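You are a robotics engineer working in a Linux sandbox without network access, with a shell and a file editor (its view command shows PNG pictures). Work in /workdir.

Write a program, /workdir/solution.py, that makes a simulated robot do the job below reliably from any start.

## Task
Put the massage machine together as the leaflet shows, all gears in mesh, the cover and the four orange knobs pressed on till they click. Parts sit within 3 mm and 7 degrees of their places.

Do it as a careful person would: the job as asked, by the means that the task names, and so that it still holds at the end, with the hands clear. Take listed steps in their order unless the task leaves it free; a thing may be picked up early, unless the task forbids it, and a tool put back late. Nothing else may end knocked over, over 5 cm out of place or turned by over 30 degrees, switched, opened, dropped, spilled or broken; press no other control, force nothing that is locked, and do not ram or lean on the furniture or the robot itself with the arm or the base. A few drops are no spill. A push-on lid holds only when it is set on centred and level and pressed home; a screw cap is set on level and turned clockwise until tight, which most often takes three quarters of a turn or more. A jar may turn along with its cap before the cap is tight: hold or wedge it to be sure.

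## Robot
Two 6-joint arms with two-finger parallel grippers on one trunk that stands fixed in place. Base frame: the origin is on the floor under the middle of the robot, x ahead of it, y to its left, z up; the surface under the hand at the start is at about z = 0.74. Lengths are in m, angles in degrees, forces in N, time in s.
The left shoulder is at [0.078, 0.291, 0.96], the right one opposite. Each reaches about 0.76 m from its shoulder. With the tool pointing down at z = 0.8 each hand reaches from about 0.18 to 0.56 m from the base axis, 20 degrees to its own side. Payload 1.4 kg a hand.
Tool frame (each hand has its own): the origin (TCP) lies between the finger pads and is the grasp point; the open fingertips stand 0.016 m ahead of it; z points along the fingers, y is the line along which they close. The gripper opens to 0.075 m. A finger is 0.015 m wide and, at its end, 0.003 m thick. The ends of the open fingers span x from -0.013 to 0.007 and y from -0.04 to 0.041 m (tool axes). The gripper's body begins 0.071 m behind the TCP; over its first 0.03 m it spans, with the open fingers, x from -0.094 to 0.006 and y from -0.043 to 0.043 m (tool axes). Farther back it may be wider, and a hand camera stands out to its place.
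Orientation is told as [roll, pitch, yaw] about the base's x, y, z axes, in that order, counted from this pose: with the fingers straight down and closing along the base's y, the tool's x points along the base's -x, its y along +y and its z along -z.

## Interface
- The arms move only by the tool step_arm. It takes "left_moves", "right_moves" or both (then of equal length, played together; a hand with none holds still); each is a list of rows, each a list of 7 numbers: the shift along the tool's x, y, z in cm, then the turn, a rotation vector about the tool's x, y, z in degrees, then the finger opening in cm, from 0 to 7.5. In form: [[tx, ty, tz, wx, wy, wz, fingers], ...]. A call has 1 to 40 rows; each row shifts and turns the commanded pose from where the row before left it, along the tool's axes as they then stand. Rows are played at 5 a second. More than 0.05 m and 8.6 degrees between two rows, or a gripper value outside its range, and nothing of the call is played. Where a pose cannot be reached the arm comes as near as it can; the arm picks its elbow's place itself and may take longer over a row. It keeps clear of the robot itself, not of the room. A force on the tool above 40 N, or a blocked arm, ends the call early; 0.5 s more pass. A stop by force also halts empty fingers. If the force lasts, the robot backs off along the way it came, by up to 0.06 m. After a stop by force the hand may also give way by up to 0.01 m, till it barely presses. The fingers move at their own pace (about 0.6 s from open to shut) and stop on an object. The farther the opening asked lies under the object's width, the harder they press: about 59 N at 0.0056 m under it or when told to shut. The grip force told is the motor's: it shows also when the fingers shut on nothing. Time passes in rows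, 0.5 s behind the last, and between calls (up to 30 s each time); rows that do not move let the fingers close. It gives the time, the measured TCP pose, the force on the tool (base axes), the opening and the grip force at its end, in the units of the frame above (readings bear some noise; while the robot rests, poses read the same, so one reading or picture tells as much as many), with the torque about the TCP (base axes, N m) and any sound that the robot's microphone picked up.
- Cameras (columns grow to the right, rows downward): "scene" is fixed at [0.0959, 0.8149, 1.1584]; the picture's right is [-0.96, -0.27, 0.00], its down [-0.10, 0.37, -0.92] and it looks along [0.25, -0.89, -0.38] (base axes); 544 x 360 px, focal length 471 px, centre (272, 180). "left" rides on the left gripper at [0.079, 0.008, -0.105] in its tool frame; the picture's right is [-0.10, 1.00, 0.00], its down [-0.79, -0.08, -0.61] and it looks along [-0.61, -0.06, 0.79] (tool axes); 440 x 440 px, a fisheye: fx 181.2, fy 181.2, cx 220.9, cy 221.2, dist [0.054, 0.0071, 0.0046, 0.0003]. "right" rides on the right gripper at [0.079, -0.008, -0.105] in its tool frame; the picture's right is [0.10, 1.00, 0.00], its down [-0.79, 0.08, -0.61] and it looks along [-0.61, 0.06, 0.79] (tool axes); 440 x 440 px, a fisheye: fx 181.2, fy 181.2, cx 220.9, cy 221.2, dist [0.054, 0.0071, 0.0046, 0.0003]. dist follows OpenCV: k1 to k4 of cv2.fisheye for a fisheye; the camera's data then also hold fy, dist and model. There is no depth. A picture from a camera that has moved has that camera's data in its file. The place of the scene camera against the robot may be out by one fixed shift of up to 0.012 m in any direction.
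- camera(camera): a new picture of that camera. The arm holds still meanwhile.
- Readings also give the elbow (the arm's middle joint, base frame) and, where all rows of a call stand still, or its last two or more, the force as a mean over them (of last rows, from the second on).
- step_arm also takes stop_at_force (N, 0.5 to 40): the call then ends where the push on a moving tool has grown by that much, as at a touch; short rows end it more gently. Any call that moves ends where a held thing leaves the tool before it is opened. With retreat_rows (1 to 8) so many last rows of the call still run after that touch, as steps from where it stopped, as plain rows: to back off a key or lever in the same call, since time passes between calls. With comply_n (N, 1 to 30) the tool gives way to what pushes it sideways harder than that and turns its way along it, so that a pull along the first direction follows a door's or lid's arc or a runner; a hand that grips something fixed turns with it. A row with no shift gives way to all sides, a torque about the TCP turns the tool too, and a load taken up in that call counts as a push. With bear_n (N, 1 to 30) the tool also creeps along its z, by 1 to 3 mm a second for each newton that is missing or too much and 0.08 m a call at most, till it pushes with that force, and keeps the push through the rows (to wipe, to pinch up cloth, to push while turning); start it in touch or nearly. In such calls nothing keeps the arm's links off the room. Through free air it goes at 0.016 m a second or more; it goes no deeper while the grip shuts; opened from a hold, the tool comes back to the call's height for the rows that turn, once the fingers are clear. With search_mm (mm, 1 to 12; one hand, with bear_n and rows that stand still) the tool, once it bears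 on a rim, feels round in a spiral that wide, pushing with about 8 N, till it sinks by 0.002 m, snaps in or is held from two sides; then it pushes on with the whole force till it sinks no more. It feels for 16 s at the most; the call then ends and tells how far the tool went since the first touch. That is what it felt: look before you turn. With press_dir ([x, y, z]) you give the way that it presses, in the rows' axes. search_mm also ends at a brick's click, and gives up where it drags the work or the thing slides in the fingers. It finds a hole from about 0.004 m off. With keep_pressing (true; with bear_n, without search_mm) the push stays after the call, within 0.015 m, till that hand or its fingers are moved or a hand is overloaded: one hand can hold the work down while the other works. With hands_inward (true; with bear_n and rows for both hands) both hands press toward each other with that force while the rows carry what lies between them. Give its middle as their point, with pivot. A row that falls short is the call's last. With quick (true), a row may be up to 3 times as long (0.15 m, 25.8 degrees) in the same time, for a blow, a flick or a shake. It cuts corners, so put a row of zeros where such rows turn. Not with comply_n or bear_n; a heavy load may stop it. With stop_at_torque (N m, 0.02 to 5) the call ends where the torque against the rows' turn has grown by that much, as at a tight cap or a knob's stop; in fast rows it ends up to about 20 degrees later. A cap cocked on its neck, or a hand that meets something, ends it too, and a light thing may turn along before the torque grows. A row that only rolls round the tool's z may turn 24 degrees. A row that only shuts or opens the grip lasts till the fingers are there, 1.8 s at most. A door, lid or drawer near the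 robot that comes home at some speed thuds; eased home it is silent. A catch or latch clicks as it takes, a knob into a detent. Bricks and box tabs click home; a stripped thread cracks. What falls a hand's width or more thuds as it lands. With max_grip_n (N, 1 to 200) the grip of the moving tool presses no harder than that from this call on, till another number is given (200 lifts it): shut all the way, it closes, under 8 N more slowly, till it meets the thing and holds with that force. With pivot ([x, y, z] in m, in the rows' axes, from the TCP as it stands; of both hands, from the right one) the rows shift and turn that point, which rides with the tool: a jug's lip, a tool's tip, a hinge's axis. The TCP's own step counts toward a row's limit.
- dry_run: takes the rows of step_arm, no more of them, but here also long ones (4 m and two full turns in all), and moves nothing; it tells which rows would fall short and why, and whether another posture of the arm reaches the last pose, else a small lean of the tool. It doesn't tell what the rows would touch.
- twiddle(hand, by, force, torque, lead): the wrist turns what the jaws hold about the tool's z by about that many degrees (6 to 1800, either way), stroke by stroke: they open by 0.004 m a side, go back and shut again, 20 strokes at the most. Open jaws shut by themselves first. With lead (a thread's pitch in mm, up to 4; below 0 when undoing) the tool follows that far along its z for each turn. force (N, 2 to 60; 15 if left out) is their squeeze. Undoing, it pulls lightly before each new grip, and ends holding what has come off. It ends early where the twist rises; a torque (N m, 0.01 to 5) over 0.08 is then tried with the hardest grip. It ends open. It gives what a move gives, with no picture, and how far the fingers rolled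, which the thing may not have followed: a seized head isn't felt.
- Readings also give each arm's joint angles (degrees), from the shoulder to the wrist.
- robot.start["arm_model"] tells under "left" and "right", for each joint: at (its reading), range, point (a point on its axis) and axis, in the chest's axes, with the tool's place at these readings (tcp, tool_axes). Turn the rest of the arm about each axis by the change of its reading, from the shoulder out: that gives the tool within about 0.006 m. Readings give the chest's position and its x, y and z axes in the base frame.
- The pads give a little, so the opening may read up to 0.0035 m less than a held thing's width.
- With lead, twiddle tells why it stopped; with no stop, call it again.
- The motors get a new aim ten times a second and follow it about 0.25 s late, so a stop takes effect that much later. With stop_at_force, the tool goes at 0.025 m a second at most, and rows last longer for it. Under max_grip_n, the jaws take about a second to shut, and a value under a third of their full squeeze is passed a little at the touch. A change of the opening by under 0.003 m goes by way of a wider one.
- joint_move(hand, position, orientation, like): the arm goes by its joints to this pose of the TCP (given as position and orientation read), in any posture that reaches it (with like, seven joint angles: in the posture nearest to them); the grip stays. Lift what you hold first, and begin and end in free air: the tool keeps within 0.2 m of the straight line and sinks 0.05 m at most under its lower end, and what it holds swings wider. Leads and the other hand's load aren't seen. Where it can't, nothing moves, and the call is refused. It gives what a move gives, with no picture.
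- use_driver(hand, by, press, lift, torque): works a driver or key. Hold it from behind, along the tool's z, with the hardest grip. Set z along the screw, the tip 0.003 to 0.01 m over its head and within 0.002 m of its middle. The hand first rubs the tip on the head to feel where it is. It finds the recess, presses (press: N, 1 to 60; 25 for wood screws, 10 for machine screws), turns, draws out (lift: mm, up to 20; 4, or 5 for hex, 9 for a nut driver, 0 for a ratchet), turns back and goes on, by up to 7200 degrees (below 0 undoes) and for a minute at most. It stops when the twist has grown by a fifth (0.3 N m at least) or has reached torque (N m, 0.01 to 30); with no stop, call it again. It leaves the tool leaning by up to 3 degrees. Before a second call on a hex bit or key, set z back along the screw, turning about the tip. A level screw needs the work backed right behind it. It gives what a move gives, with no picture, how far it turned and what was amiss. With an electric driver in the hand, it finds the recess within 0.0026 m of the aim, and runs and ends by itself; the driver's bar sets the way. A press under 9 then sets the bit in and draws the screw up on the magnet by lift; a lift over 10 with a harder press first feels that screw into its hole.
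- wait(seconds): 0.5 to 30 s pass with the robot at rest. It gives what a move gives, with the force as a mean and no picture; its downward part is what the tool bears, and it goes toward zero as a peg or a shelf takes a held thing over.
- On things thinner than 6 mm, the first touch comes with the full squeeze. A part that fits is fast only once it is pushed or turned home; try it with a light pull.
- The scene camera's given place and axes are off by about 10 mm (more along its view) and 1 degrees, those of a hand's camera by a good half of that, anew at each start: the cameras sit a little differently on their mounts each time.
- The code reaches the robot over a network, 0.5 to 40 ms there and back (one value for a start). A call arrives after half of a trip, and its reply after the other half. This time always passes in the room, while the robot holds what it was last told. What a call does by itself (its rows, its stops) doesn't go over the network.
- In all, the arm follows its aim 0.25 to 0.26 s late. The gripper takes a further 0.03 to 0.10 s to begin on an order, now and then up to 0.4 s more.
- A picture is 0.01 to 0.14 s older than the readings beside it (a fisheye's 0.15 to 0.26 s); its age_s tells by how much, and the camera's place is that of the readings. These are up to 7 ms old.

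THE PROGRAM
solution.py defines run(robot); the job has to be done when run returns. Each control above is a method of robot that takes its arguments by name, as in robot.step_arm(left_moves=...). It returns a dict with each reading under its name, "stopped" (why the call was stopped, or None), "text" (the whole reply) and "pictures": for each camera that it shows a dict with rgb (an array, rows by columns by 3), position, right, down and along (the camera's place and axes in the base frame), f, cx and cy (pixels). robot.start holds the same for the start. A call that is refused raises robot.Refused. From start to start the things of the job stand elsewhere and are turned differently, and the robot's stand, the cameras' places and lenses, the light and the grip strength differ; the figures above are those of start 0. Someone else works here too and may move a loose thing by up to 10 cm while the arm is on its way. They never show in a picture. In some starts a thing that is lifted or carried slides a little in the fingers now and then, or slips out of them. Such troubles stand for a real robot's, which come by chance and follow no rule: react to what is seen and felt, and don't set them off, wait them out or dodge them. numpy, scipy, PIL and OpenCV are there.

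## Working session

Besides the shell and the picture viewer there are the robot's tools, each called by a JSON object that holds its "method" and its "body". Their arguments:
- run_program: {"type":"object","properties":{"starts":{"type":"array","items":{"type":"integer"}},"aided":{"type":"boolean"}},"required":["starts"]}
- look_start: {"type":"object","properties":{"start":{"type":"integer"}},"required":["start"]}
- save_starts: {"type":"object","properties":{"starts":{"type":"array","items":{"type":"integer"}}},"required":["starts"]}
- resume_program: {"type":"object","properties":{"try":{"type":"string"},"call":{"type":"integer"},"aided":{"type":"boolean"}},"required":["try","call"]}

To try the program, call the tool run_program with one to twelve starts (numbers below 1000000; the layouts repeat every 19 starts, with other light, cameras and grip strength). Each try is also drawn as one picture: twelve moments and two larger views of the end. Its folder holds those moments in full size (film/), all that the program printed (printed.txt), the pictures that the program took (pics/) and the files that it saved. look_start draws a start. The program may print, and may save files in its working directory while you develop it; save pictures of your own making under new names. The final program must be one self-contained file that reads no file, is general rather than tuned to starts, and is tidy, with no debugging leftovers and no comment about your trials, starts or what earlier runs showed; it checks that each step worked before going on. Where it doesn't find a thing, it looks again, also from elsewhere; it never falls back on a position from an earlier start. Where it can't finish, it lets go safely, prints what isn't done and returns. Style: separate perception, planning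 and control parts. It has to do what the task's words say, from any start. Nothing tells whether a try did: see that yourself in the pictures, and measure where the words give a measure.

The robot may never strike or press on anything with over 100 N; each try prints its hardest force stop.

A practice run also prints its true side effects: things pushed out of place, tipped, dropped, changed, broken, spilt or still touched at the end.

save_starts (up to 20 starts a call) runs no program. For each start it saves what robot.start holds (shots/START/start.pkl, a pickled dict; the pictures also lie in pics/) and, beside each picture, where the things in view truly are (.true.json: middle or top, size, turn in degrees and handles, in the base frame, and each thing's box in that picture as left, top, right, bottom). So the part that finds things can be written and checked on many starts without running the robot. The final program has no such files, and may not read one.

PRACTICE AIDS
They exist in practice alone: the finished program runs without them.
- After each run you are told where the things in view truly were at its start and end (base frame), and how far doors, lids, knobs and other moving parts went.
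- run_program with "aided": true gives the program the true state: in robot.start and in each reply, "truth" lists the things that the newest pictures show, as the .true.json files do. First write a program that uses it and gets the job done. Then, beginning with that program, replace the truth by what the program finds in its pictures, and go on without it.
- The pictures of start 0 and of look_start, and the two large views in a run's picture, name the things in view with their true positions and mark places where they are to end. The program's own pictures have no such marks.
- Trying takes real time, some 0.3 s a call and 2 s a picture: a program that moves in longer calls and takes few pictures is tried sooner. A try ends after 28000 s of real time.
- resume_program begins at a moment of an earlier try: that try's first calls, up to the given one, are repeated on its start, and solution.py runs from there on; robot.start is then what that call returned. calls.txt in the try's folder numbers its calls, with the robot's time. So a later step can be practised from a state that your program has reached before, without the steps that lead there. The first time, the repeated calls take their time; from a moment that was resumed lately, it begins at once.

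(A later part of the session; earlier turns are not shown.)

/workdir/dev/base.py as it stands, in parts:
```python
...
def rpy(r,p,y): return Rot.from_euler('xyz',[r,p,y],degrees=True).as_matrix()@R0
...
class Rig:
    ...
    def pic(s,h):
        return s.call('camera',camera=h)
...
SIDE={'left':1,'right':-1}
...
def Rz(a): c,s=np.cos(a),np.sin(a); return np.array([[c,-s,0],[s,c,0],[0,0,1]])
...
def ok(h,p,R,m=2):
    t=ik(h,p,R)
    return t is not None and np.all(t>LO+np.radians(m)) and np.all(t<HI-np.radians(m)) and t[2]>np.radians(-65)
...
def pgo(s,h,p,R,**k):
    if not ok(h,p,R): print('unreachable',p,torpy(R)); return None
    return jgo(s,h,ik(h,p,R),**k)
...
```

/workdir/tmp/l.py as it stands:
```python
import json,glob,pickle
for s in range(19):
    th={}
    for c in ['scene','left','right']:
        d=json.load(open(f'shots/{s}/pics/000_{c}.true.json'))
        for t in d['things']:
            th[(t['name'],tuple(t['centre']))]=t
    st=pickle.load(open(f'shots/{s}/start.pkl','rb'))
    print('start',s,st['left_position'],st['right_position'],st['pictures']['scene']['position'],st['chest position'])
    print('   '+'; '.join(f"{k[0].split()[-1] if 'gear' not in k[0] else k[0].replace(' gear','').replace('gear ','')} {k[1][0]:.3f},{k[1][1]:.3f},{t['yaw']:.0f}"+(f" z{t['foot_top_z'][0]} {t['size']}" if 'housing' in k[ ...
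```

{"method": "run_program", "body": {"starts": [3]}}

```text
start 3: the program ran to its end; ended at 142 s after 132 calls; force stops 0; side effects: none; picture: runs/004_start3/film.png
truly, at the start (base frame, m): machine housing middle [0.312, 0.049, 0.765], turned -88.0 degrees; gear motor middle [0.435, 0.051, 0.76], turned -83.0 degrees; battery pack middle [0.544, -0.244, 0.757], turned -5.0 degrees; idler gear middle [0.474, 0.216, 0.75], turned -73.0 degrees; drive gear middle [0.463, 0.127, 0.761], turned -75.0 degrees; kneading disc middle [0.352, 0.252, 0.751], turned -90.0 degrees; idler gear middle [0.445, -0.233, 0.75], turned -77.0 degrees; drive gear middle [0.458, -0.144, 0.761], turned -114.0 degrees; kneading disc middle [0.225, 0.304, 0.751], turned -17.0 degrees; massage knob middle [0.537, 0.279, 0.753], turned -67.0 degrees; massage knob middle [0.179, 0.14, 0.753], turned 106.0 degrees; massage knob middle [0.206, 0.213, 0.753], turned 65.0 degrees; massage knob middle [0.188, -0.021, 0.753], turned 20.0 degrees; machine cover middle [0.267, -0.185, 0.752], turned 4.0 degrees; machine leaflet middle [0.642, 0.023, 0.873], turned -84.0 degrees
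truly, at the end (base frame, m): machine housing middle [0.312, 0.049, 0.765], turned -88.0 degrees; gear motor middle [0.435, 0.051, 0.76], turned -83.0 degrees; battery pack middle [0.544, -0.244, 0.757], turned -5.0 degrees; idler gear middle [0.474, 0.216, 0.75], turned -73.0 degrees; drive gear middle [0.463, 0.127, 0.761], turned -75.0 degrees; kneading disc middle [0.352, 0.252, 0.751], turned -90.0 degrees; idler gear middle [0.445, -0.233, 0.75], turned -77.0 degrees; drive gear middle [0.458, -0.144, 0.761], turned -114.0 degrees; kneading disc middle [0.225, 0.304, 0.751], turned -17.0 degrees; massage knob middle [0.179, 0.14, 0.753], turned 106.0 degrees; massage knob middle [0.206, 0.213, 0.753], turned 65.0 degrees; massage knob middle [0.188, -0.021, 0.753], turned 20.0 degrees; machine cover middle [0.267, -0.185, 0.752], turned 4.0 degrees; machine leaflet middle [0.642, 0.023, 0.873], turned -84.0 degrees; green plug middle [0.409, -0.624, 0.748], turned 1.0 degrees; black plug middle [0.493, -0.626, 0.748], turned 1.0 degrees
.    0.09] [0.3, 0.9, 0.0]
-1.6 [-0.19 -0.04  0.06 -0.92  0.    0.09] [0.6, -0.4, 1.0]
-2.4 [-0.19 -0.04  0.06 -1.52  0.    0.09] [-0.9, 0.0, -0.6]
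-1.6 [-0.19 -0.04  0.06 -1.32  0.    0.09] [-2.1, 2.2, -0.7]
-0.8 [-0.29 -0.04  0.06 -1.32  0.1   0.09] [3.3, -2.2, 0.6]
0.0 [-0.19 -0.04  0.06 -0.72  0.    0.09] [0.4, 0.3, -0.3]
joint 4
0.8 [-0.19 -0.04  0.06 -0.42  0.5   0.09] [-6.3, 3.4, -1.4]
1.6 [-0.19 -0.04  0.06 -0.42  1.1   0.09] [2.7, -1.9, 0.1]
2.4 [-0.19 -0.04  0.06 -0.12  1.9   0.09] [-2.7, 1.6, -1.8]
3.2 [-0.19 -0.04  0.06 -0.22  2.7   0.09] [-0.8, 0.5, -0.8]
4.0 [-0.19 -0.04  0.06 -0.02  3.4   0.09] [-2.7, 1.9, -1.4]
4.8 [-0.19 -0.04  0.06 -0.02  4.3   0.09] [0.0, -0.3, -0.4]
4.0 [-0.29 -0.04  0.06 -0.02  4.2   0.09] [0.1, 0.6, -0.8]
3.2 [-0.29 -0.04  0.06 -0.02  3.9   0.09] [0.9, -0.3, -1.2]
2.4 [-0.19 -0.04 -0.04 -0.02  2.8   0.09] [-1.3, 1.1, 0.0]
1.6 [-0.19 -0.04 -0.04 -0.02  2.2   0.09] [0.9, -0.8, 0.0]
0.8 [-0.39 -0.04  0.06  0.08  1.5   0.09] [-5.6, 5.0, -1.2]
0.0 [-0.19 -0.04  0.06  0.08  0.4   0.09] [-1.3, 1.1, -0.2]
-0.8 [-0.39 -0.14 -0.04  0.08 -0.1   0.09] [0.9, -0.7, -1.4]
-1.6 [-0.29 -0.14  0.06  0.08 -0.8   0.09] [1.0, -0.1, -0.2]
-2.4 [-0.29 -0.04  0.06  0.08 -1.7   0.09] [-3.8, 2.3, -0.3]
-1.6 [-0.29 -0.04 -0.04  0.08 -1.6   0.09] [1.2, -0.3, -0.3]
-0.8 [-0.19 -0.04  0.06  0.08 -1.3   0.09] [-1.4, 1.7, -1.0]
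0.0 [-0.19 -0.04  0.06  0.08 -0.7   0.09] [-1.9, 1.0, -0.7]
joint 5
0.8 [-0.29 -0.04 -0.04  0.18 -0.6   0.49] [-5.1, 3.9, -1.5]
1.6 [-0.19 -0.04 -0.04  0.08 -0.5   1.39] [-0.3, 0.2, 0.1]
2.4 [-0.19 -0.04 -0.04  0.08 -0.5   2.09] [1.8, -1.9, 1.2]
3.2 [-0.19 -0.04 -0.04  0.18 -0.4   2.79] [0.9, -0.3, -1.1]
4.0 [-0.19 -0.04 -0.04  0.08 -0.4   3.39] [2.1, -2.2, 1.0]
4.8 [-0.19 -0.04 -0.04  0.08 -0.4   4.49] [2.1, -1.7, 1.0]
4.0 [-0.19 -0.04 -0.04  0.18 -0.4   4.19] [2.9, -1.1, -0.1]
3.2 [-0.19 -0.04 -0.04  0.08 -0.4   3.69] [2.0, -0.7, 0.1]
2.4 [-0.19 -0.04 -0.04  0.08 -0.4   2.79] [0.8, -1.1, -0.8]
1.6 [-0.19 -0.04  0.06  0.08 -0.4   2.19] [1.1, -0.4, -0.3]
0.8 [-0.19 -0.04  0.06  0.08 -0.4   1.29] [2.0, -1.6, 1.0]
0.0 [-0.09 -0.14  0.06  0.08 -0.4   0.69] [5.9, -4.6, 0.4]
-0.8 [-0.29 -0.04  0.06  0.08 -0.4  -0.31] [1.8, -0.2, -0.2]
-1.6 [-0.19 -0.04  0.06  0.08 -0.4  -1.01] [1.2, 0.7, -0.1]
-2.4 [-0.29 -0.14  0.06  0.18 -0.4  -1.81] [3.2, -1.6, -0.8]
-1.6 [-0.39 -0.14  0.06  0.08 -0.4  -1.51] [4.9, -3.6, -0.9]
-0.8 [-0.29 -0.04  0.06  0.08 -0.4  -0.91] [0.6, -1.3, 0.3]
0.0 [-0.19 -0.04  0.06  0.18 -0.4  -0.21] [1.2, -1.1, 0.7]
```

```bash
cd /workdir; head -88 runs/004_start3/printed.txt | cut -c1-150; ls runs/004_start3/pics/*.png | tr '\n' ' '
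```

```text
left t 7.1 cmd [0.6602 0.1657 1.0502] [ -0. -55.   6.] err mm [-1.4 -3.2 -0. ] ori [-0.9, -54.8, 6.5] F [-11.9, 3.4, -6.4] g 0.0749 
left t 8.8 cmd [0.6155 0.161  0.9723] [  0. -55.   6.] err mm [ 1.9 -0.2 -4.1] ori [0.7, -54.2, 5.0] F [8.4, -2.7, 1.9] g 0.0749 
left t 10.3 cmd [0.5757 0.1568 0.903 ] [ -0. -55.   6.] err mm [-0.2  1.  -8.7] ori [1.1, -53.8, 4.6] F [5.9, -1.3, 0.0] g 0.0749 
unreachable [0.67485857 0.02645358 1.05022411] [  0. -55.   6.]
left t 14.0 cmd [0.6301 0.0217 0.9723] [ -0. -55.   6.] err mm [-1.8  0.7 -1.1] ori [0.1, -54.9, 5.4] F [-11.4, 8.5, -4.9] g 0.0749 
left t 15.8 cmd [0.5903 0.0176 0.903 ] [  0. -55.   6.] err mm [ 2.3 -0.6 -3.3] ori [0.6, -54.6, 5.1] F [8.2, -6.1, 0.8] g 0.0749 
unreachable [0.61554414 0.02021938 1.02692321] [  0. -55.   6.]
unreachable [ 0.68949256 -0.11277949  1.05022411] [  0. -55.   6.]
right t 25.6 cmd [ 0.6447 -0.1175  0.9723] [  0. -55.   6.] err mm [-3.3 -2.1  2.6] ori [-0.3, -54.4, 6.6] F [-6.8, -3.3, -1.4] g 0.0749 
right t 27.1 cmd [ 0.605  -0.1217  0.903 ] [ -0. -55.   6.] err mm [ 0.5 -2.1 -7.6] ori [-0.7, -53.7, 6.8] F [5.1, 2.0, -1.1] g 0.0749 
unreachable [0.67485857 0.02645358 1.05022411] [  0. -55.   6.]
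right t 30.9 cmd [0.6301 0.0217 0.9723] [ -0. -55.   6.] err mm [ 0.4 -0.   4.6] ori [0.2, -55.1, 6.3] F [8.9, 5.9, 1.7] g 0.0749 
right t 32.7 cmd [0.5903 0.0176 0.903 ] [ -0. -55.   6.] err mm [-2.1 -4.2 -9.3] ori [-0.8, -54.1, 7.0] F [-6.9, -6.0, -2.1] g 0.0749 
unreachable [0.61554414 0.02021938 1.02692321] [  0. -55.   6.]
joint 0
0.4 [ 0.21 -0.44  0.06  0.88  0.   -0.21] [-3.7, 2.2, 0.2]
0.8 [ 0.51 -0.44  0.06  0.78  0.   -0.21] [-4.2, 2.8, -0.4]
1.2 [ 1.01 -0.44  0.06  0.78  0.   -0.21] [-5.6, 3.8, -1.1]
1.6 [ 1.31 -0.44  0.06  0.58  0.   -0.21] [-2.8, 1.3, 0.3]
2.0 [ 1.61 -0.34  0.06  0.68  0.1  -0.11] [-9.0, 6.0, -0.9]
2.4 [ 2.11 -0.44  0.06  0.58  0.   -0.01] [-3.0, 0.4, 0.6]
2.0 [ 1.91 -0.44  0.06  0.48  0.    0.09] [-1.5, 0.0, 0.0]
1.6 [ 1.71 -0.34 -0.04  0.58  0.    0.09] [-1.6, 1.7, 0.8]
1.2 [ 1.31 -0.34 -0.04  0.58  0.    0.09] [-1.5, 1.0, 1.0]
0.8 [ 1.01 -0.34 -0.04  0.58  0.    0.09] [-0.5, 2.3, 0.8]
0.4 [ 0.51 -0.34 -0.04  0.58  0.    0.19] [-0.6, 1.5, 1.5]
0.0 [ 0.11 -0.34 -0.04  0.58  0.    0.19] [-1.5, 1.7, 0.5]
-0.4 [-0.29 -0.34 -0.14  0.58  0.    0.19] [0.9, 0.3, 0.8]
-0.8 [-0.69 -0.34 -0.14  0.68  0.    0.19] [-3.0, 3.0, 1.2]
-1.2 [-1.09 -0.34 -0.14  0.58  0.    0.09] [-2.8, 3.4, 1.0]
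-0.8 [-0.89 -0.34 -0.14  0.58  0.    0.19] [1.0, -1.1, 0.9]
-0.4 [-0.79 -0.34 -0.14  0.58  0.    0.19] [0.5, 1.4, 0.8]
0.0 [-0.39 -0.34 -0.04  0.58  0.    0.19] [-2.3, 1.5, 1.0]
joint 1
0.4 [-0.39 -0.34 -0.04  0.48  0.    0.19] [-1.9, 0.7, 0.7]
0.8 [-0.39 -0.24  0.06  0.18  0.    0.19] [-0.9, -0.5, 1.5]
1.2 [-0.39  0.46  0.16  0.28 -0.1   0.19] [-0.7, 1.4, 1.5]
1.6 [-0.39  0.46  0.16  0.18  0.    0.19] [-0.2, 0.2, 1.1]
2.0 [-0.39  1.26  0.26  0.18  0.    0.19] [-3.4, 1.2, 0.1]
2.4 [-0.39  1.26  0.26 -0.02  0.    0.19] [-0.2, -0.3, 1.9]
2.0 [-0.39  1.26  0.26  0.08  0.    0.19] [-2.7, 1.3, 0.8]
1.6 [-0.29  1.26  0.26  0.08  0.    0.19] [-2.3, 2.2, 0.1]
1.2 [-0.29  1.16  0.16  0.08  0.    0.09] [-3.4, 2.0, -1.5]
0.8 [-0.29  1.16  0.16  0.08  0.    0.19] [1.4, -1.7, -1.4]
0.4 [-0.29  1.16  0.06  0.18  0.    0.19] [3.6, -3.0, -0.9]
0.0 [-0.29  1.16  0.06  0.18  0.    0.19] [-0.8, 0.4, -2.4]
-0.4 [-0.29  0.96  0.06  0.18  0.    0.19] [0.5, -1.4, -1.8]
-0.8 [-0.19  0.46 -0.24  0.08  0.    0.19] [6.4, -5.4, -0.9]
-1.2 [-0.19  0.06 -0.24  0.28  0.    0.19] [2.7, -3.1, -1.0]
-0.8 [-0.29 -0.04  0.06  0.08  0.    0.19] [4.2, -4.3, -0.3]
-0.4 [-0.19 -0.04  0.06  0.18  0.    0.09] [-0.3, -0.4, -0.7]
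0.0 [-0.29 -0.04  0.16  0.18  0.    0.19] [-3.9, 1.9, -1.4]
joint 2
0.4 [-0.29 -0.04  0.16  0.08  0.    0.19] [2.1, -2.1, 0.1]
0.8 [-0.29 -0.04  0.46  0.18  0.    0.19] [1.4, -2.5, 0.3]
1.2 [-0.19  0.06  1.06  0.28 -0.1   0.09] [-2.1, 1.7, 0.4]
1.6 [-0.29 -0.04  1.36  0.08  0.    0.19] [2.5, -1.3, 0.8]
2.0 [-0.29  0.06  1.46  0.18  0.    0.19] [2.3, -1.1, 0.8]
2.4 [-0.29  0.06  2.46  0.18  0.    0.19] [1.8, -1.7, 1.5]
2.0 [-0.29  0.06  2.26  0.18  0.    0.19] [-3.0, 2.1, -1.9]
1.6 [-0.29  0.06  2.06  0.18  0.    0.19] [-2.8, 1.4, -1.6]
1.2 [-0.19 -0.04  1.96  0.08  0.    0.19] [-3.2, 1.5, -1.0]
0.8 [-0.29 -0.04  1.16  0.18  0.    0.19] [-1.8, 2.0, -1.9]
0.4 [-0.29 -0.04  0.66  0.08  0.    0.19] [-4.1, 1.9, -1.9]
0.0 [-0.19 -0.04  0.26 -0.02  0.    0.09] [-5.0, 1.5, -1.2]
-0.4 [-0.19 -0.04 -0.44  0.08  0.    0.09] [-1.0, 0.4, 0.1]
-0.8 [-0.19 -0.04 -0.44  0.08  0.    0.19] [-1.1, 1.5, -0.9]
-1.2 [-0.29 -0.04 -1.24  0.18  0.    0.19] [-1.8, 0.7, -1.0]
-0.8 [-0.29 -0.04 -0.94  0.28  0.    0.19] [-2.5, 1.7, -0.7]
-0.4 [-0.29 -0.04 -0.84  0.18  0.    0.19] [1.0, -0.2, 0.1]
0.0 [-0.29 -0.04 -0.04  0.28  0.    0.19] [1.9, -0.4, 0.2]
joint 3
0.8 [-0.29 -0.04 -0.04  0.48  0.    0.19] [1.6, -1.2, 0.9]
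1.6 [-0.19 -0.04 -0.04  0.98  0.    0.09] [0.6, -1.0, 0.0]
2.4 [-0.19 -0.04 -0.04  1.68  0.    0.09] [0.5, 0.4, 0.0]
3.2 [-0.19 -0.04 -0.04  2.78  0.    0.09] [0.1, -0.1, 0.2]
4.0 [-0.19 -0.04 -0.04  3.18 -0.1   0.09] [1.2, -2.3, -0.3]
4.8 [-0.19 -0.04 -0.04  4.28 -0.1   0.09] [0.6, -0.3, -0.5]
4.0 [-0.19 -0.04 -0.04  4.18 -0.1   0.09] [-3.5, 2.5, -1.1]
3.2 [-0.29 -0.04 -0.04  4.08  0.    0.09] [-0.9, 0.0, -0.4]
2.4 [-0.19 -0.04 -0.04  3.18  0.    0.09] [1.3, -1.3, 0.6]
1.6 [-0.19 -0.04 -0.04  2.38  0.    0.09] [0.5, 0.1, 0.0]
0.8 [-0.29 -0.04 -0.04  1.58  0.    0.09] [0.0, -0.3, 0.2]
0.0 [-0.19 -0.04 -0.04  0.88  0.    0.09] [0.3, -1.5, 0.5]
-0.8 [-0.19 -0.04  0.06 -0.12  0.    0.09] [0.3, 0.9, 0.0]
-1.6 [-0.19 -0.04  0.06 -0.92  0.    0.09] [0.6, -0.4, 1.0]
-2.4 [-0.19 -0.04  0.06 -1.52  0.    0.09] [-0.9, 0.0, -0.6]
-1.6 [-0.19 -0.04  0.06 -1.32  0.    0.09] [-2.1, 2.2, -0.7]
runs/004_start3/pics/000_left.png runs/004_start3/pics/000_right.png runs/004_start3/pics/000_scene.png runs/004_start3/pics/004_left.png runs/004_start3/pics/006_left.png runs/004_start3/pics/008_left.png runs/004_start3/pics/012_left.png runs/004_start3/pics/014_left.png runs/004_start3/pics/018_right.png runs/004_start3/pics/021_right.png runs/004_start3/pics/024_right.png runs/004_start3/pics/027_right.png 
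```

```bash
cd /workdir; cat > dev/cam.py <<'E'
import numpy as np, cv2, json
from PIL import Image
class Cam:
    def __init__(s,d):
        s.p=np.array(d['position'],float); M=np.c_[d['right'],d['down'],d['along']]
        u,_,v=np.linalg.svd(M); s.R=u@v
        s.f=d['f'];s.cx=d['cx'];s.cy=d['cy'];s.k=np.array(d['dist']) if 'dist' in d else None
        s.rgb=d.get('rgb')
    def pc(s,X):
        if s.k is None: return X[...,:2]/X[...,2:]*s.f+[s.cx,s.cy]
        r=np.hypot(X[...,0],X[...,1])+1e-12; t=np.arctan2(r,X[...,2]); t2=t*t;k=s.k
        d=s.f*t*(1+t2*(k[0]+t2*(k[1]+t2*(k[2]+t2*k[3]))))/r
        return X[...,:2]*d[...,None]+[s.cx,s.cy]
    def proj(s,X): return s.pc((np.asarray(X)-s.p)@s.R)
    def rayc(s,uv):
        m=(np.asarray(uv,float)-[s.cx,s.cy])/s.f
        if s.k is None:
            v=np.concatenate([m,np.ones_like(m[...,:1])],-1); return v/np.linalg.norm(v,axis=-1,keepdims=True)
        d=np.linalg.norm(m,axis=-1)+1e-12;t=d.copy();k=s.k
        for _ in range(12):
            t2=t*t;t=d/(1+t2*(k[0]+t2*(k[1]+t2*(k[2]+t2*k[3]))))
        return np.concatenate([m*(np.sin(t)/d)[...,None],np.cos(t)[...,None]],-1)
    def ray(s,uv): return s.rayc(uv)@s.R.T
    def at(s,uv,z):
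        r=s.ray(uv); return s.p+r*((z-s.p[2])/r[...,2])[...,None]
def load(f):
    d=json.load(open(f[:-4]+'.json')); d['rgb']=np.array(Image.open(f).convert('RGB')); return Cam(d)
def look(c,target,half,n=400,up=None):
    "pinhole view aimed at a point; half = half width in m at that point"
    z=np.array(target)-c.p;d=np.linalg.norm(z);z/=d
    y=-np.array(up,float) if up is not None else c.R[:,1]
    x=np.cross(y,z);x/=np.linalg.norm(x);y=np.cross(z,x)
    u=np.linspace(-half,half,n);U,V=np.meshgrid(u,u)
    uv=c.proj(np.array(target)+U[...,None]*x+V[...,None]*y).astype(np.float32)
    return cv2.remap(c.rgb,uv[...,0],uv[...,1],cv2.INTER_CUBIC)
def save(a,f='tmp/a.png'): Image.fromarray(np.clip(a,0,255).astype(np.uint8)).save(f)
E
cat > tmp/v.py <<'E'
import sys;sys.path.insert(0,'dev')
from cam import *
from base import *
c0=np.array([0.642,0.023,0.873]); A=Rz(np.radians(6))
up=A@np.array([0.153,0,0.265]); up/=np.linalg.norm(up); lf=A@np.array([0,1.,0])
out=[]
for f,u0,v0 in [('004_left',.11,.1),('012_left',0,.0),('018_right',-.11,.02),('008_left',.11,-.07),('014_left',0,-.08),('021_right',-.11,-.07)]:
    c=load(f'runs/004_start3/pics/{f}.png')
    U,V=np.meshgrid(np.linspace(.11,-.11,600),np.linspace(.1,-.1,545))
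    uv=c.proj(c0+(U+u0)[...,None]*lf+(V+v0)[...,None]*up).astype(np.float32)
    out.append(cv2.remap(c.rgb,uv[...,0],uv[...,1],cv2.INTER_CUBIC))
save(np.vstack([np.hstack(out[:3]),np.hstack(out[3:])])*1.2)
E
python3 tmp/v.py
```

```text
(no output)
```

View /workdir/tmp/a.png

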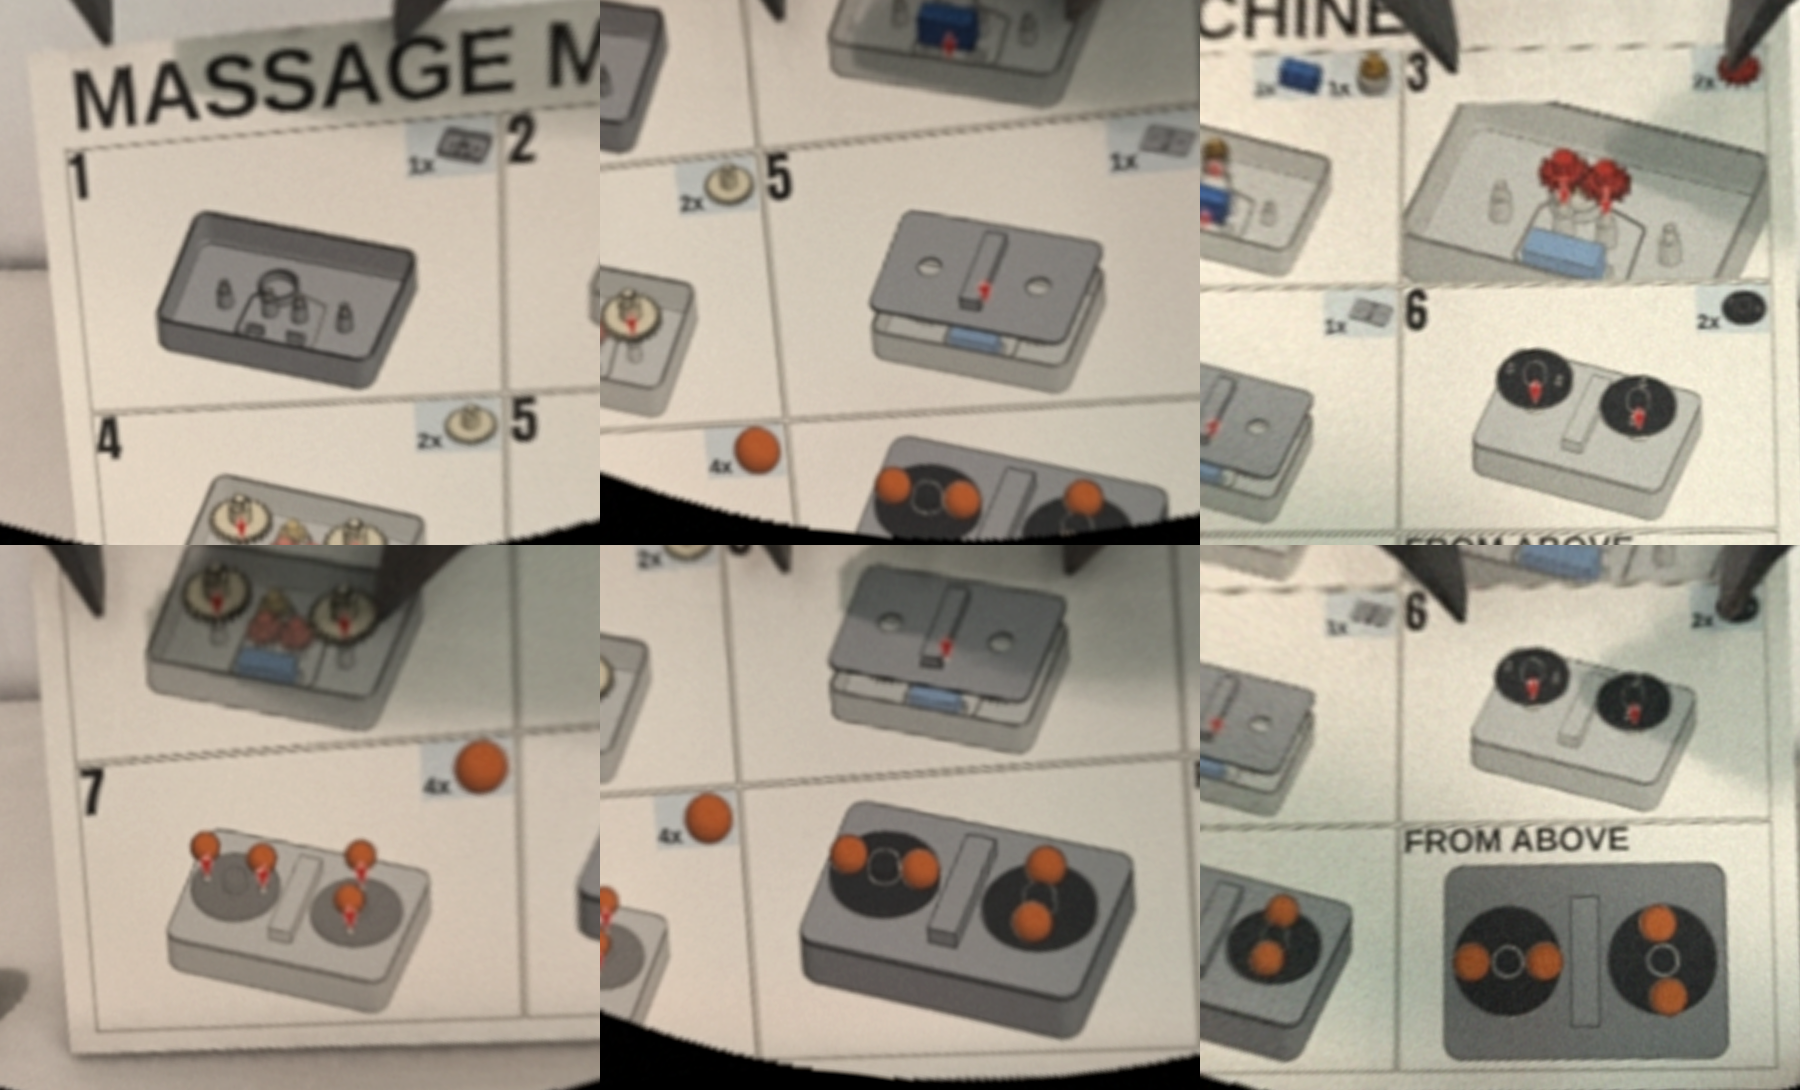

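```bash
cd /workdir
cat > dev/e3.py <<'E'
def run(robot):
    g=Rig(robot)
    rng=np.random.default_rng(0)
    T=robot.start['truth']
    try:
        g.pgo('right',[0.25,-0.40,0.95],rpy(0,0,0))
        H=np.array([t['centre'] for t in T if 'housing' in t['name']][0])
        for h in ('left','right'):
            n=0
            while n<22:
                p=H+[rng.uniform(-.04,.1),rng.uniform(-.09,.09),0];p[2]=rng.uniform(.825,.90)
                R=rpy(rng.uniform(-10,10),rng.uniform(-15,10),rng.uniform(-80,80)-35*SIDE[h])
                if not ok(h,p,R,4): continue
                n+=1
                g.pgo(h,p,R,hold=2); g.pic(h)
            g.pgo(h,[0.3,0.2*SIDE[h],0.92],rpy(0,0,0))
            for t in T:
                c=np.array(t['centre'])
                if (c[1]>0.03)!=(h=='left') or 'hous' in t['name'] or 'leaf' in t['name'] or 'plug' in t['name']: continue
                if 'knob' in t['name'] and abs(c[0]-.206)>.002: continue
                az=np.degrees(np.arctan2(c[1]-.3*SIDE[h],c[0]-.06))
                for yaw,d,pit,z in ((0,.09,-5,.805),(70,.03,0,.805),(-70,.0,0,.805)):
                    p=c+Rz(np.radians(az+yaw))@[d,0,0];p[2]=z
                    if np.all(np.abs(p-H)[:2]<[.12,.15]): p[2]=.825
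                    R=rpy(0,pit,az+yaw)
                    if p[0]>.53 and abs(p[1])<.25: continue
                    if not ok(h,p,R): continue
                    q=g.cmd[h][0].copy();q[2]=.85; g.pgo(h,q,g.cmd[h][1])
                    q=p.copy();q[2]=.85; g.pgo(h,q,R)
                    g.pgo(h,p,R,hold=2); g.pic(h); print(len(g.log)-1,t['name'],c)
            q=g.cmd[h][0].copy();q[2]=.87; g.pgo(h,q,g.cmd[h][1])
            g.pgo(h,[0.25,0.40*SIDE[h],0.95],rpy(0,0,0))
    finally:
        g.save()
E
cat dev/base.py dev/e3.py > solution.py
```

```text
(no output)
```

{"method": "run_program", "body": {"starts": [3], "aided": true}}

```text
start 3: the program ran to its end; ended at 289 s after 183 calls; force stops 0; side effects: none; picture: runs/005_start3/film.png
truly, at the start (base frame, m): machine housing middle [0.312, 0.049, 0.765], turned -88.0 degrees; gear motor middle [0.435, 0.051, 0.76], turned -83.0 degrees; battery pack middle [0.544, -0.244, 0.757], turned -5.0 degrees; idler gear middle [0.474, 0.216, 0.75], turned -73.0 degrees; drive gear middle [0.463, 0.127, 0.761], turned -75.0 degrees; kneading disc middle [0.352, 0.252, 0.751], turned -90.0 degrees; idler gear middle [0.445, -0.233, 0.75], turned -77.0 degrees; drive gear middle [0.458, -0.144, 0.761], turned -114.0 degrees; kneading disc middle [0.225, 0.304, 0.751], turned -17.0 degrees; massage knob middle [0.537, 0.279, 0.753], turned -67.0 degrees; massage knob middle [0.179, 0.14, 0.753], turned 106.0 degrees; massage knob middle [0.206, 0.213, 0.753], turned 65.0 degrees; massage knob middle [0.188, -0.021, 0.753], turned 20.0 degrees; machine cover middle [0.267, -0.185, 0.752], turned 4.0 degrees; machine leaflet middle [0.642, 0.023, 0.873], turned -84.0 degrees
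truly, at the end (base frame, m): machine housing middle [0.312, 0.049, 0.765], turned -88.0 degrees; gear motor middle [0.435, 0.051, 0.76], turned -83.0 degrees; battery pack middle [0.544, -0.244, 0.757], turned -5.0 degrees; idler gear middle [0.474, 0.216, 0.75], turned -73.0 degrees; drive gear middle [0.463, 0.127, 0.761], turned -75.0 degrees; kneading disc middle [0.352, 0.252, 0.751], turned -90.0 degrees; idler gear middle [0.445, -0.233, 0.75], turned -77.0 degrees; drive gear middle [0.458, -0.144, 0.761], turned -114.0 degrees; kneading disc middle [0.225, 0.304, 0.751], turned -17.0 degrees; massage knob middle [0.537, 0.279, 0.753], turned -67.0 degrees; massage knob middle [0.179, 0.14, 0.753], turned 106.0 degrees; massage knob middle [0.206, 0.213, 0.753], turned 65.0 degrees; massage knob middle [0.188, -0.021, 0.753], turned 20.0 degrees; machine cover middle [0.267, -0.185, 0.752], turned 4.0 degrees; green plug middle [0.409, -0.624, 0.748], turned 1.0 degrees; black plug middle [0.493, -0.626, 0.748], turned 1.0 degrees
50 gear motor [0.435 0.051 0.76 ]
54 gear motor [0.435 0.051 0.76 ]
58 idler gear [0.474 0.216 0.75 ]
62 idler gear [0.474 0.216 0.75 ]
66 drive gear [0.463 0.127 0.761]
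70 drive gear [0.463 0.127 0.761]
74 kneading disc [0.352 0.252 0.751]
78 kneading disc [0.352 0.252 0.751]
82 kneading disc [0.352 0.252 0.751]
86 kneading disc [0.225 0.304 0.751]
90 kneading disc [0.225 0.304 0.751]
!! None ["left hand out of reach, approached as far as the arm can: row 8 (row 8: the arm would meet the robot's body; short by 0.002 m and 6.0 degrees)"]
!! None ["left hand out of reach, approached as far as the arm can: row 1 (row 1: the arm would meet the robot's body; short by 0.021 m and 0.0 degrees)"]
94 kneading disc [0.225 0.304 0.751]
98 massage knob [0.206 0.213 0.753]
!! None ['left hand out of reach, approached as far as the arm can: row 12 (row 12: joint 6 at its end (1 is at the shoulder); short by 0.003 m and 3.0 degrees)']
102 massage knob [0.206 0.213 0.753]
106 massage knob [0.206 0.213 0.753]
!! None ["left hand out of reach, approached as far as the arm can: row 15 (row 15: the arm would meet the robot's body; short by 0.011 m and 5.0 degrees)"]
157 idler gear [ 0.445 -0.233  0.75 ]
161 idler gear [ 0.445 -0.233  0.75 ]
165 drive gear [ 0.458 -0.144  0.761]
169 drive gear [ 0.458 -0.144  0.761]
173 machine cover [ 0.267 -0.185  0.752]
177 machine cover [ 0.267 -0.185  0.752]
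181 machine cover [ 0.267 -0.185  0.752]
```

```bash
cd /workdir; cat > tmp/v.py <<'E'
import sys;sys.path.insert(0,'dev')
from cam import *
from base import *
import re
L=pickle.load(open('runs/005_start3/log.pkl','rb'))
out=[]
def cam(i): return Cam(list(L[i][2]['pictures'].values())[0])
for i,c,hf in [(50,[.435,.051,.76],.04),(54,[.435,.051,.76],.04),(58,[.474,.216,.75],.035),(62,[.474,.216,.75],.035),(66,[.463,.127,.761],.05),(70,[.463,.127,.761],.05),(157,[.445,-.233,.75],.035),(169,[.458,-.144,.761],.05),(74,[.352,.252,.751],.06),(78,[.352,.252,.751],.06),(82,[.352,.252,.751],.06),(173,[.267,-.185,.752],.13)]:
    out.append(look(cam(i),c,hf,400))
save(np.vstack([np.hstack(out[i:i+4]) for i in (0,4,8)])*1.3)
E
python3 tmp/v.py
```

```text
(no output)
```

View /workdir/tmp/a.png

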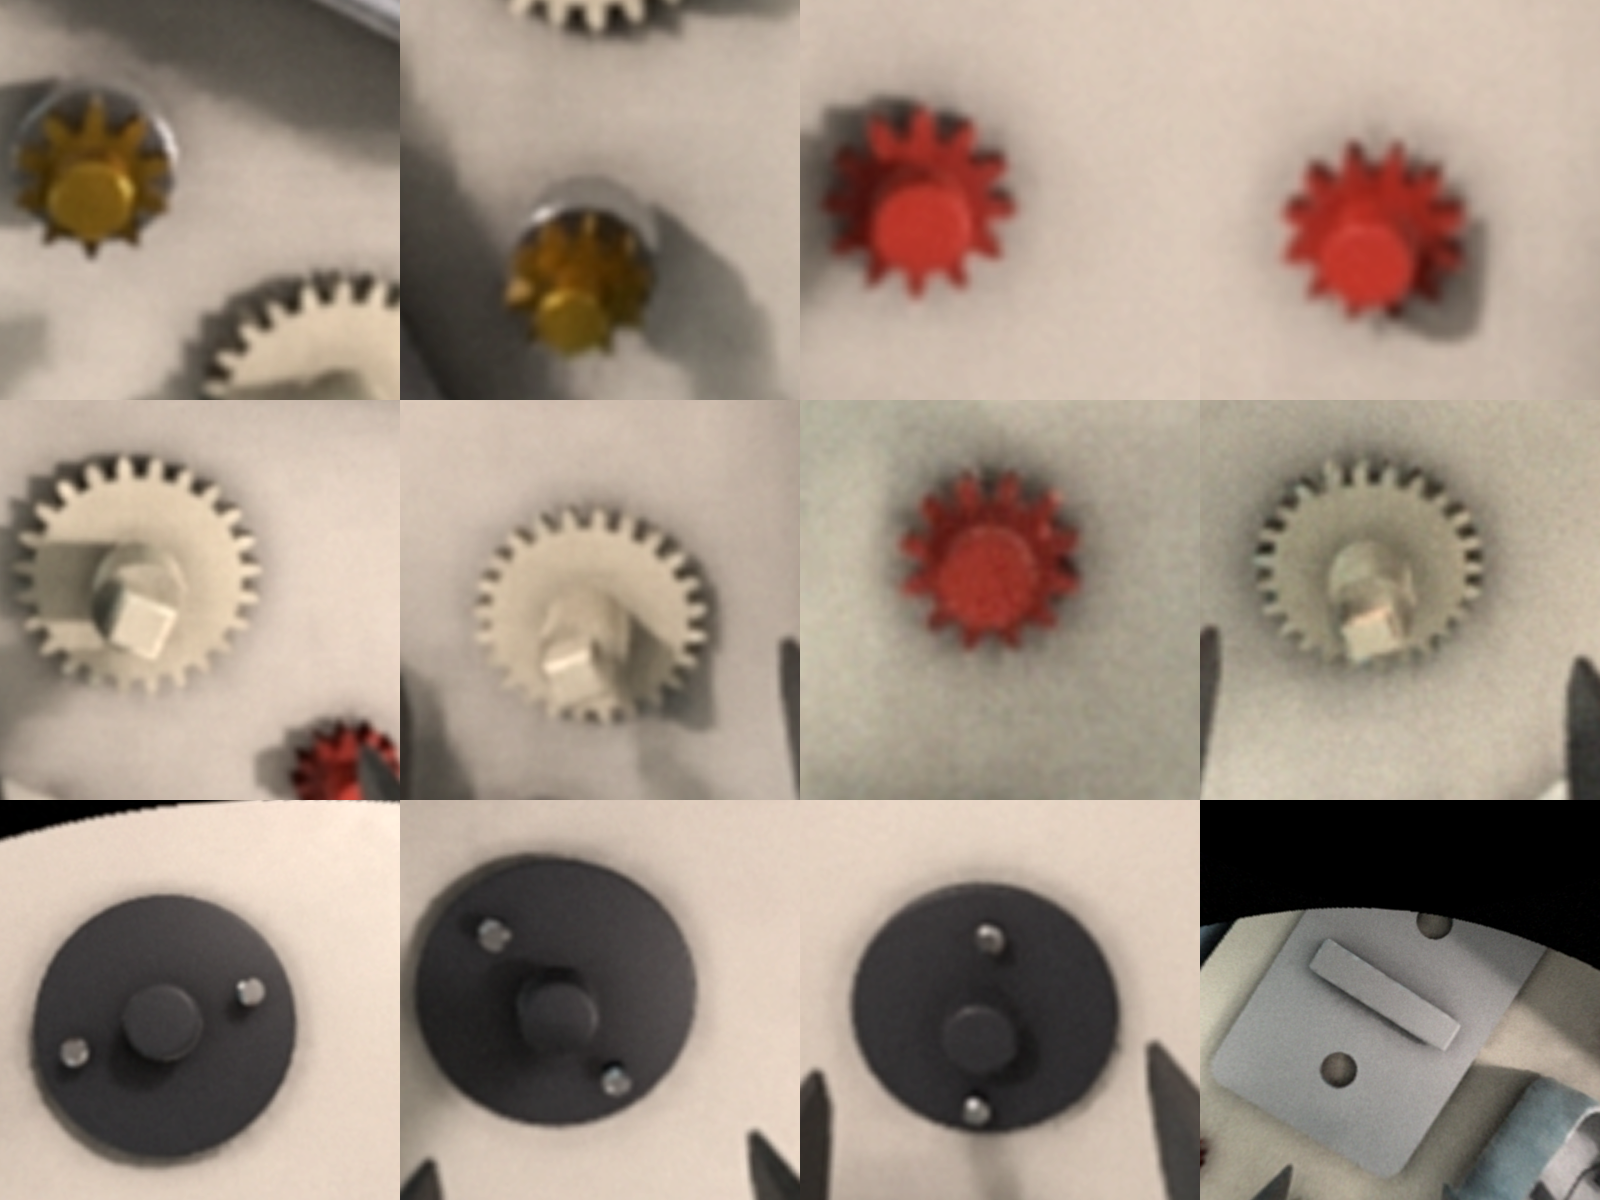

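```bash
cd /workdir; cat > tmp/v.py <<'E'
import sys;sys.path.insert(0,'dev')
from cam import *
from base import *
L=pickle.load(open('runs/005_start3/log.pkl','rb'))
out=[]
def cam(i): return Cam(list(L[i][2]['pictures'].values())[0])
I=[i for i in range(1,len(L)) if L[i][0]=='camera']
I=[i for i in I if i<47 or 108<i<155]
I.sort(key=lambda i:cam(i).p[2])
print(I[:12])
for i in I[:6]:
    out.append(look(cam(i),[.312,.049,.75],.10,600))
save(np.vstack([np.hstack(out[i:i+3]) for i in (0,3)])*1.5)
E
python3 tmp/v.py
```

```text
[124, 110, 146, 21, 142, 134, 7, 11, 114, 41, 3, 31]
```

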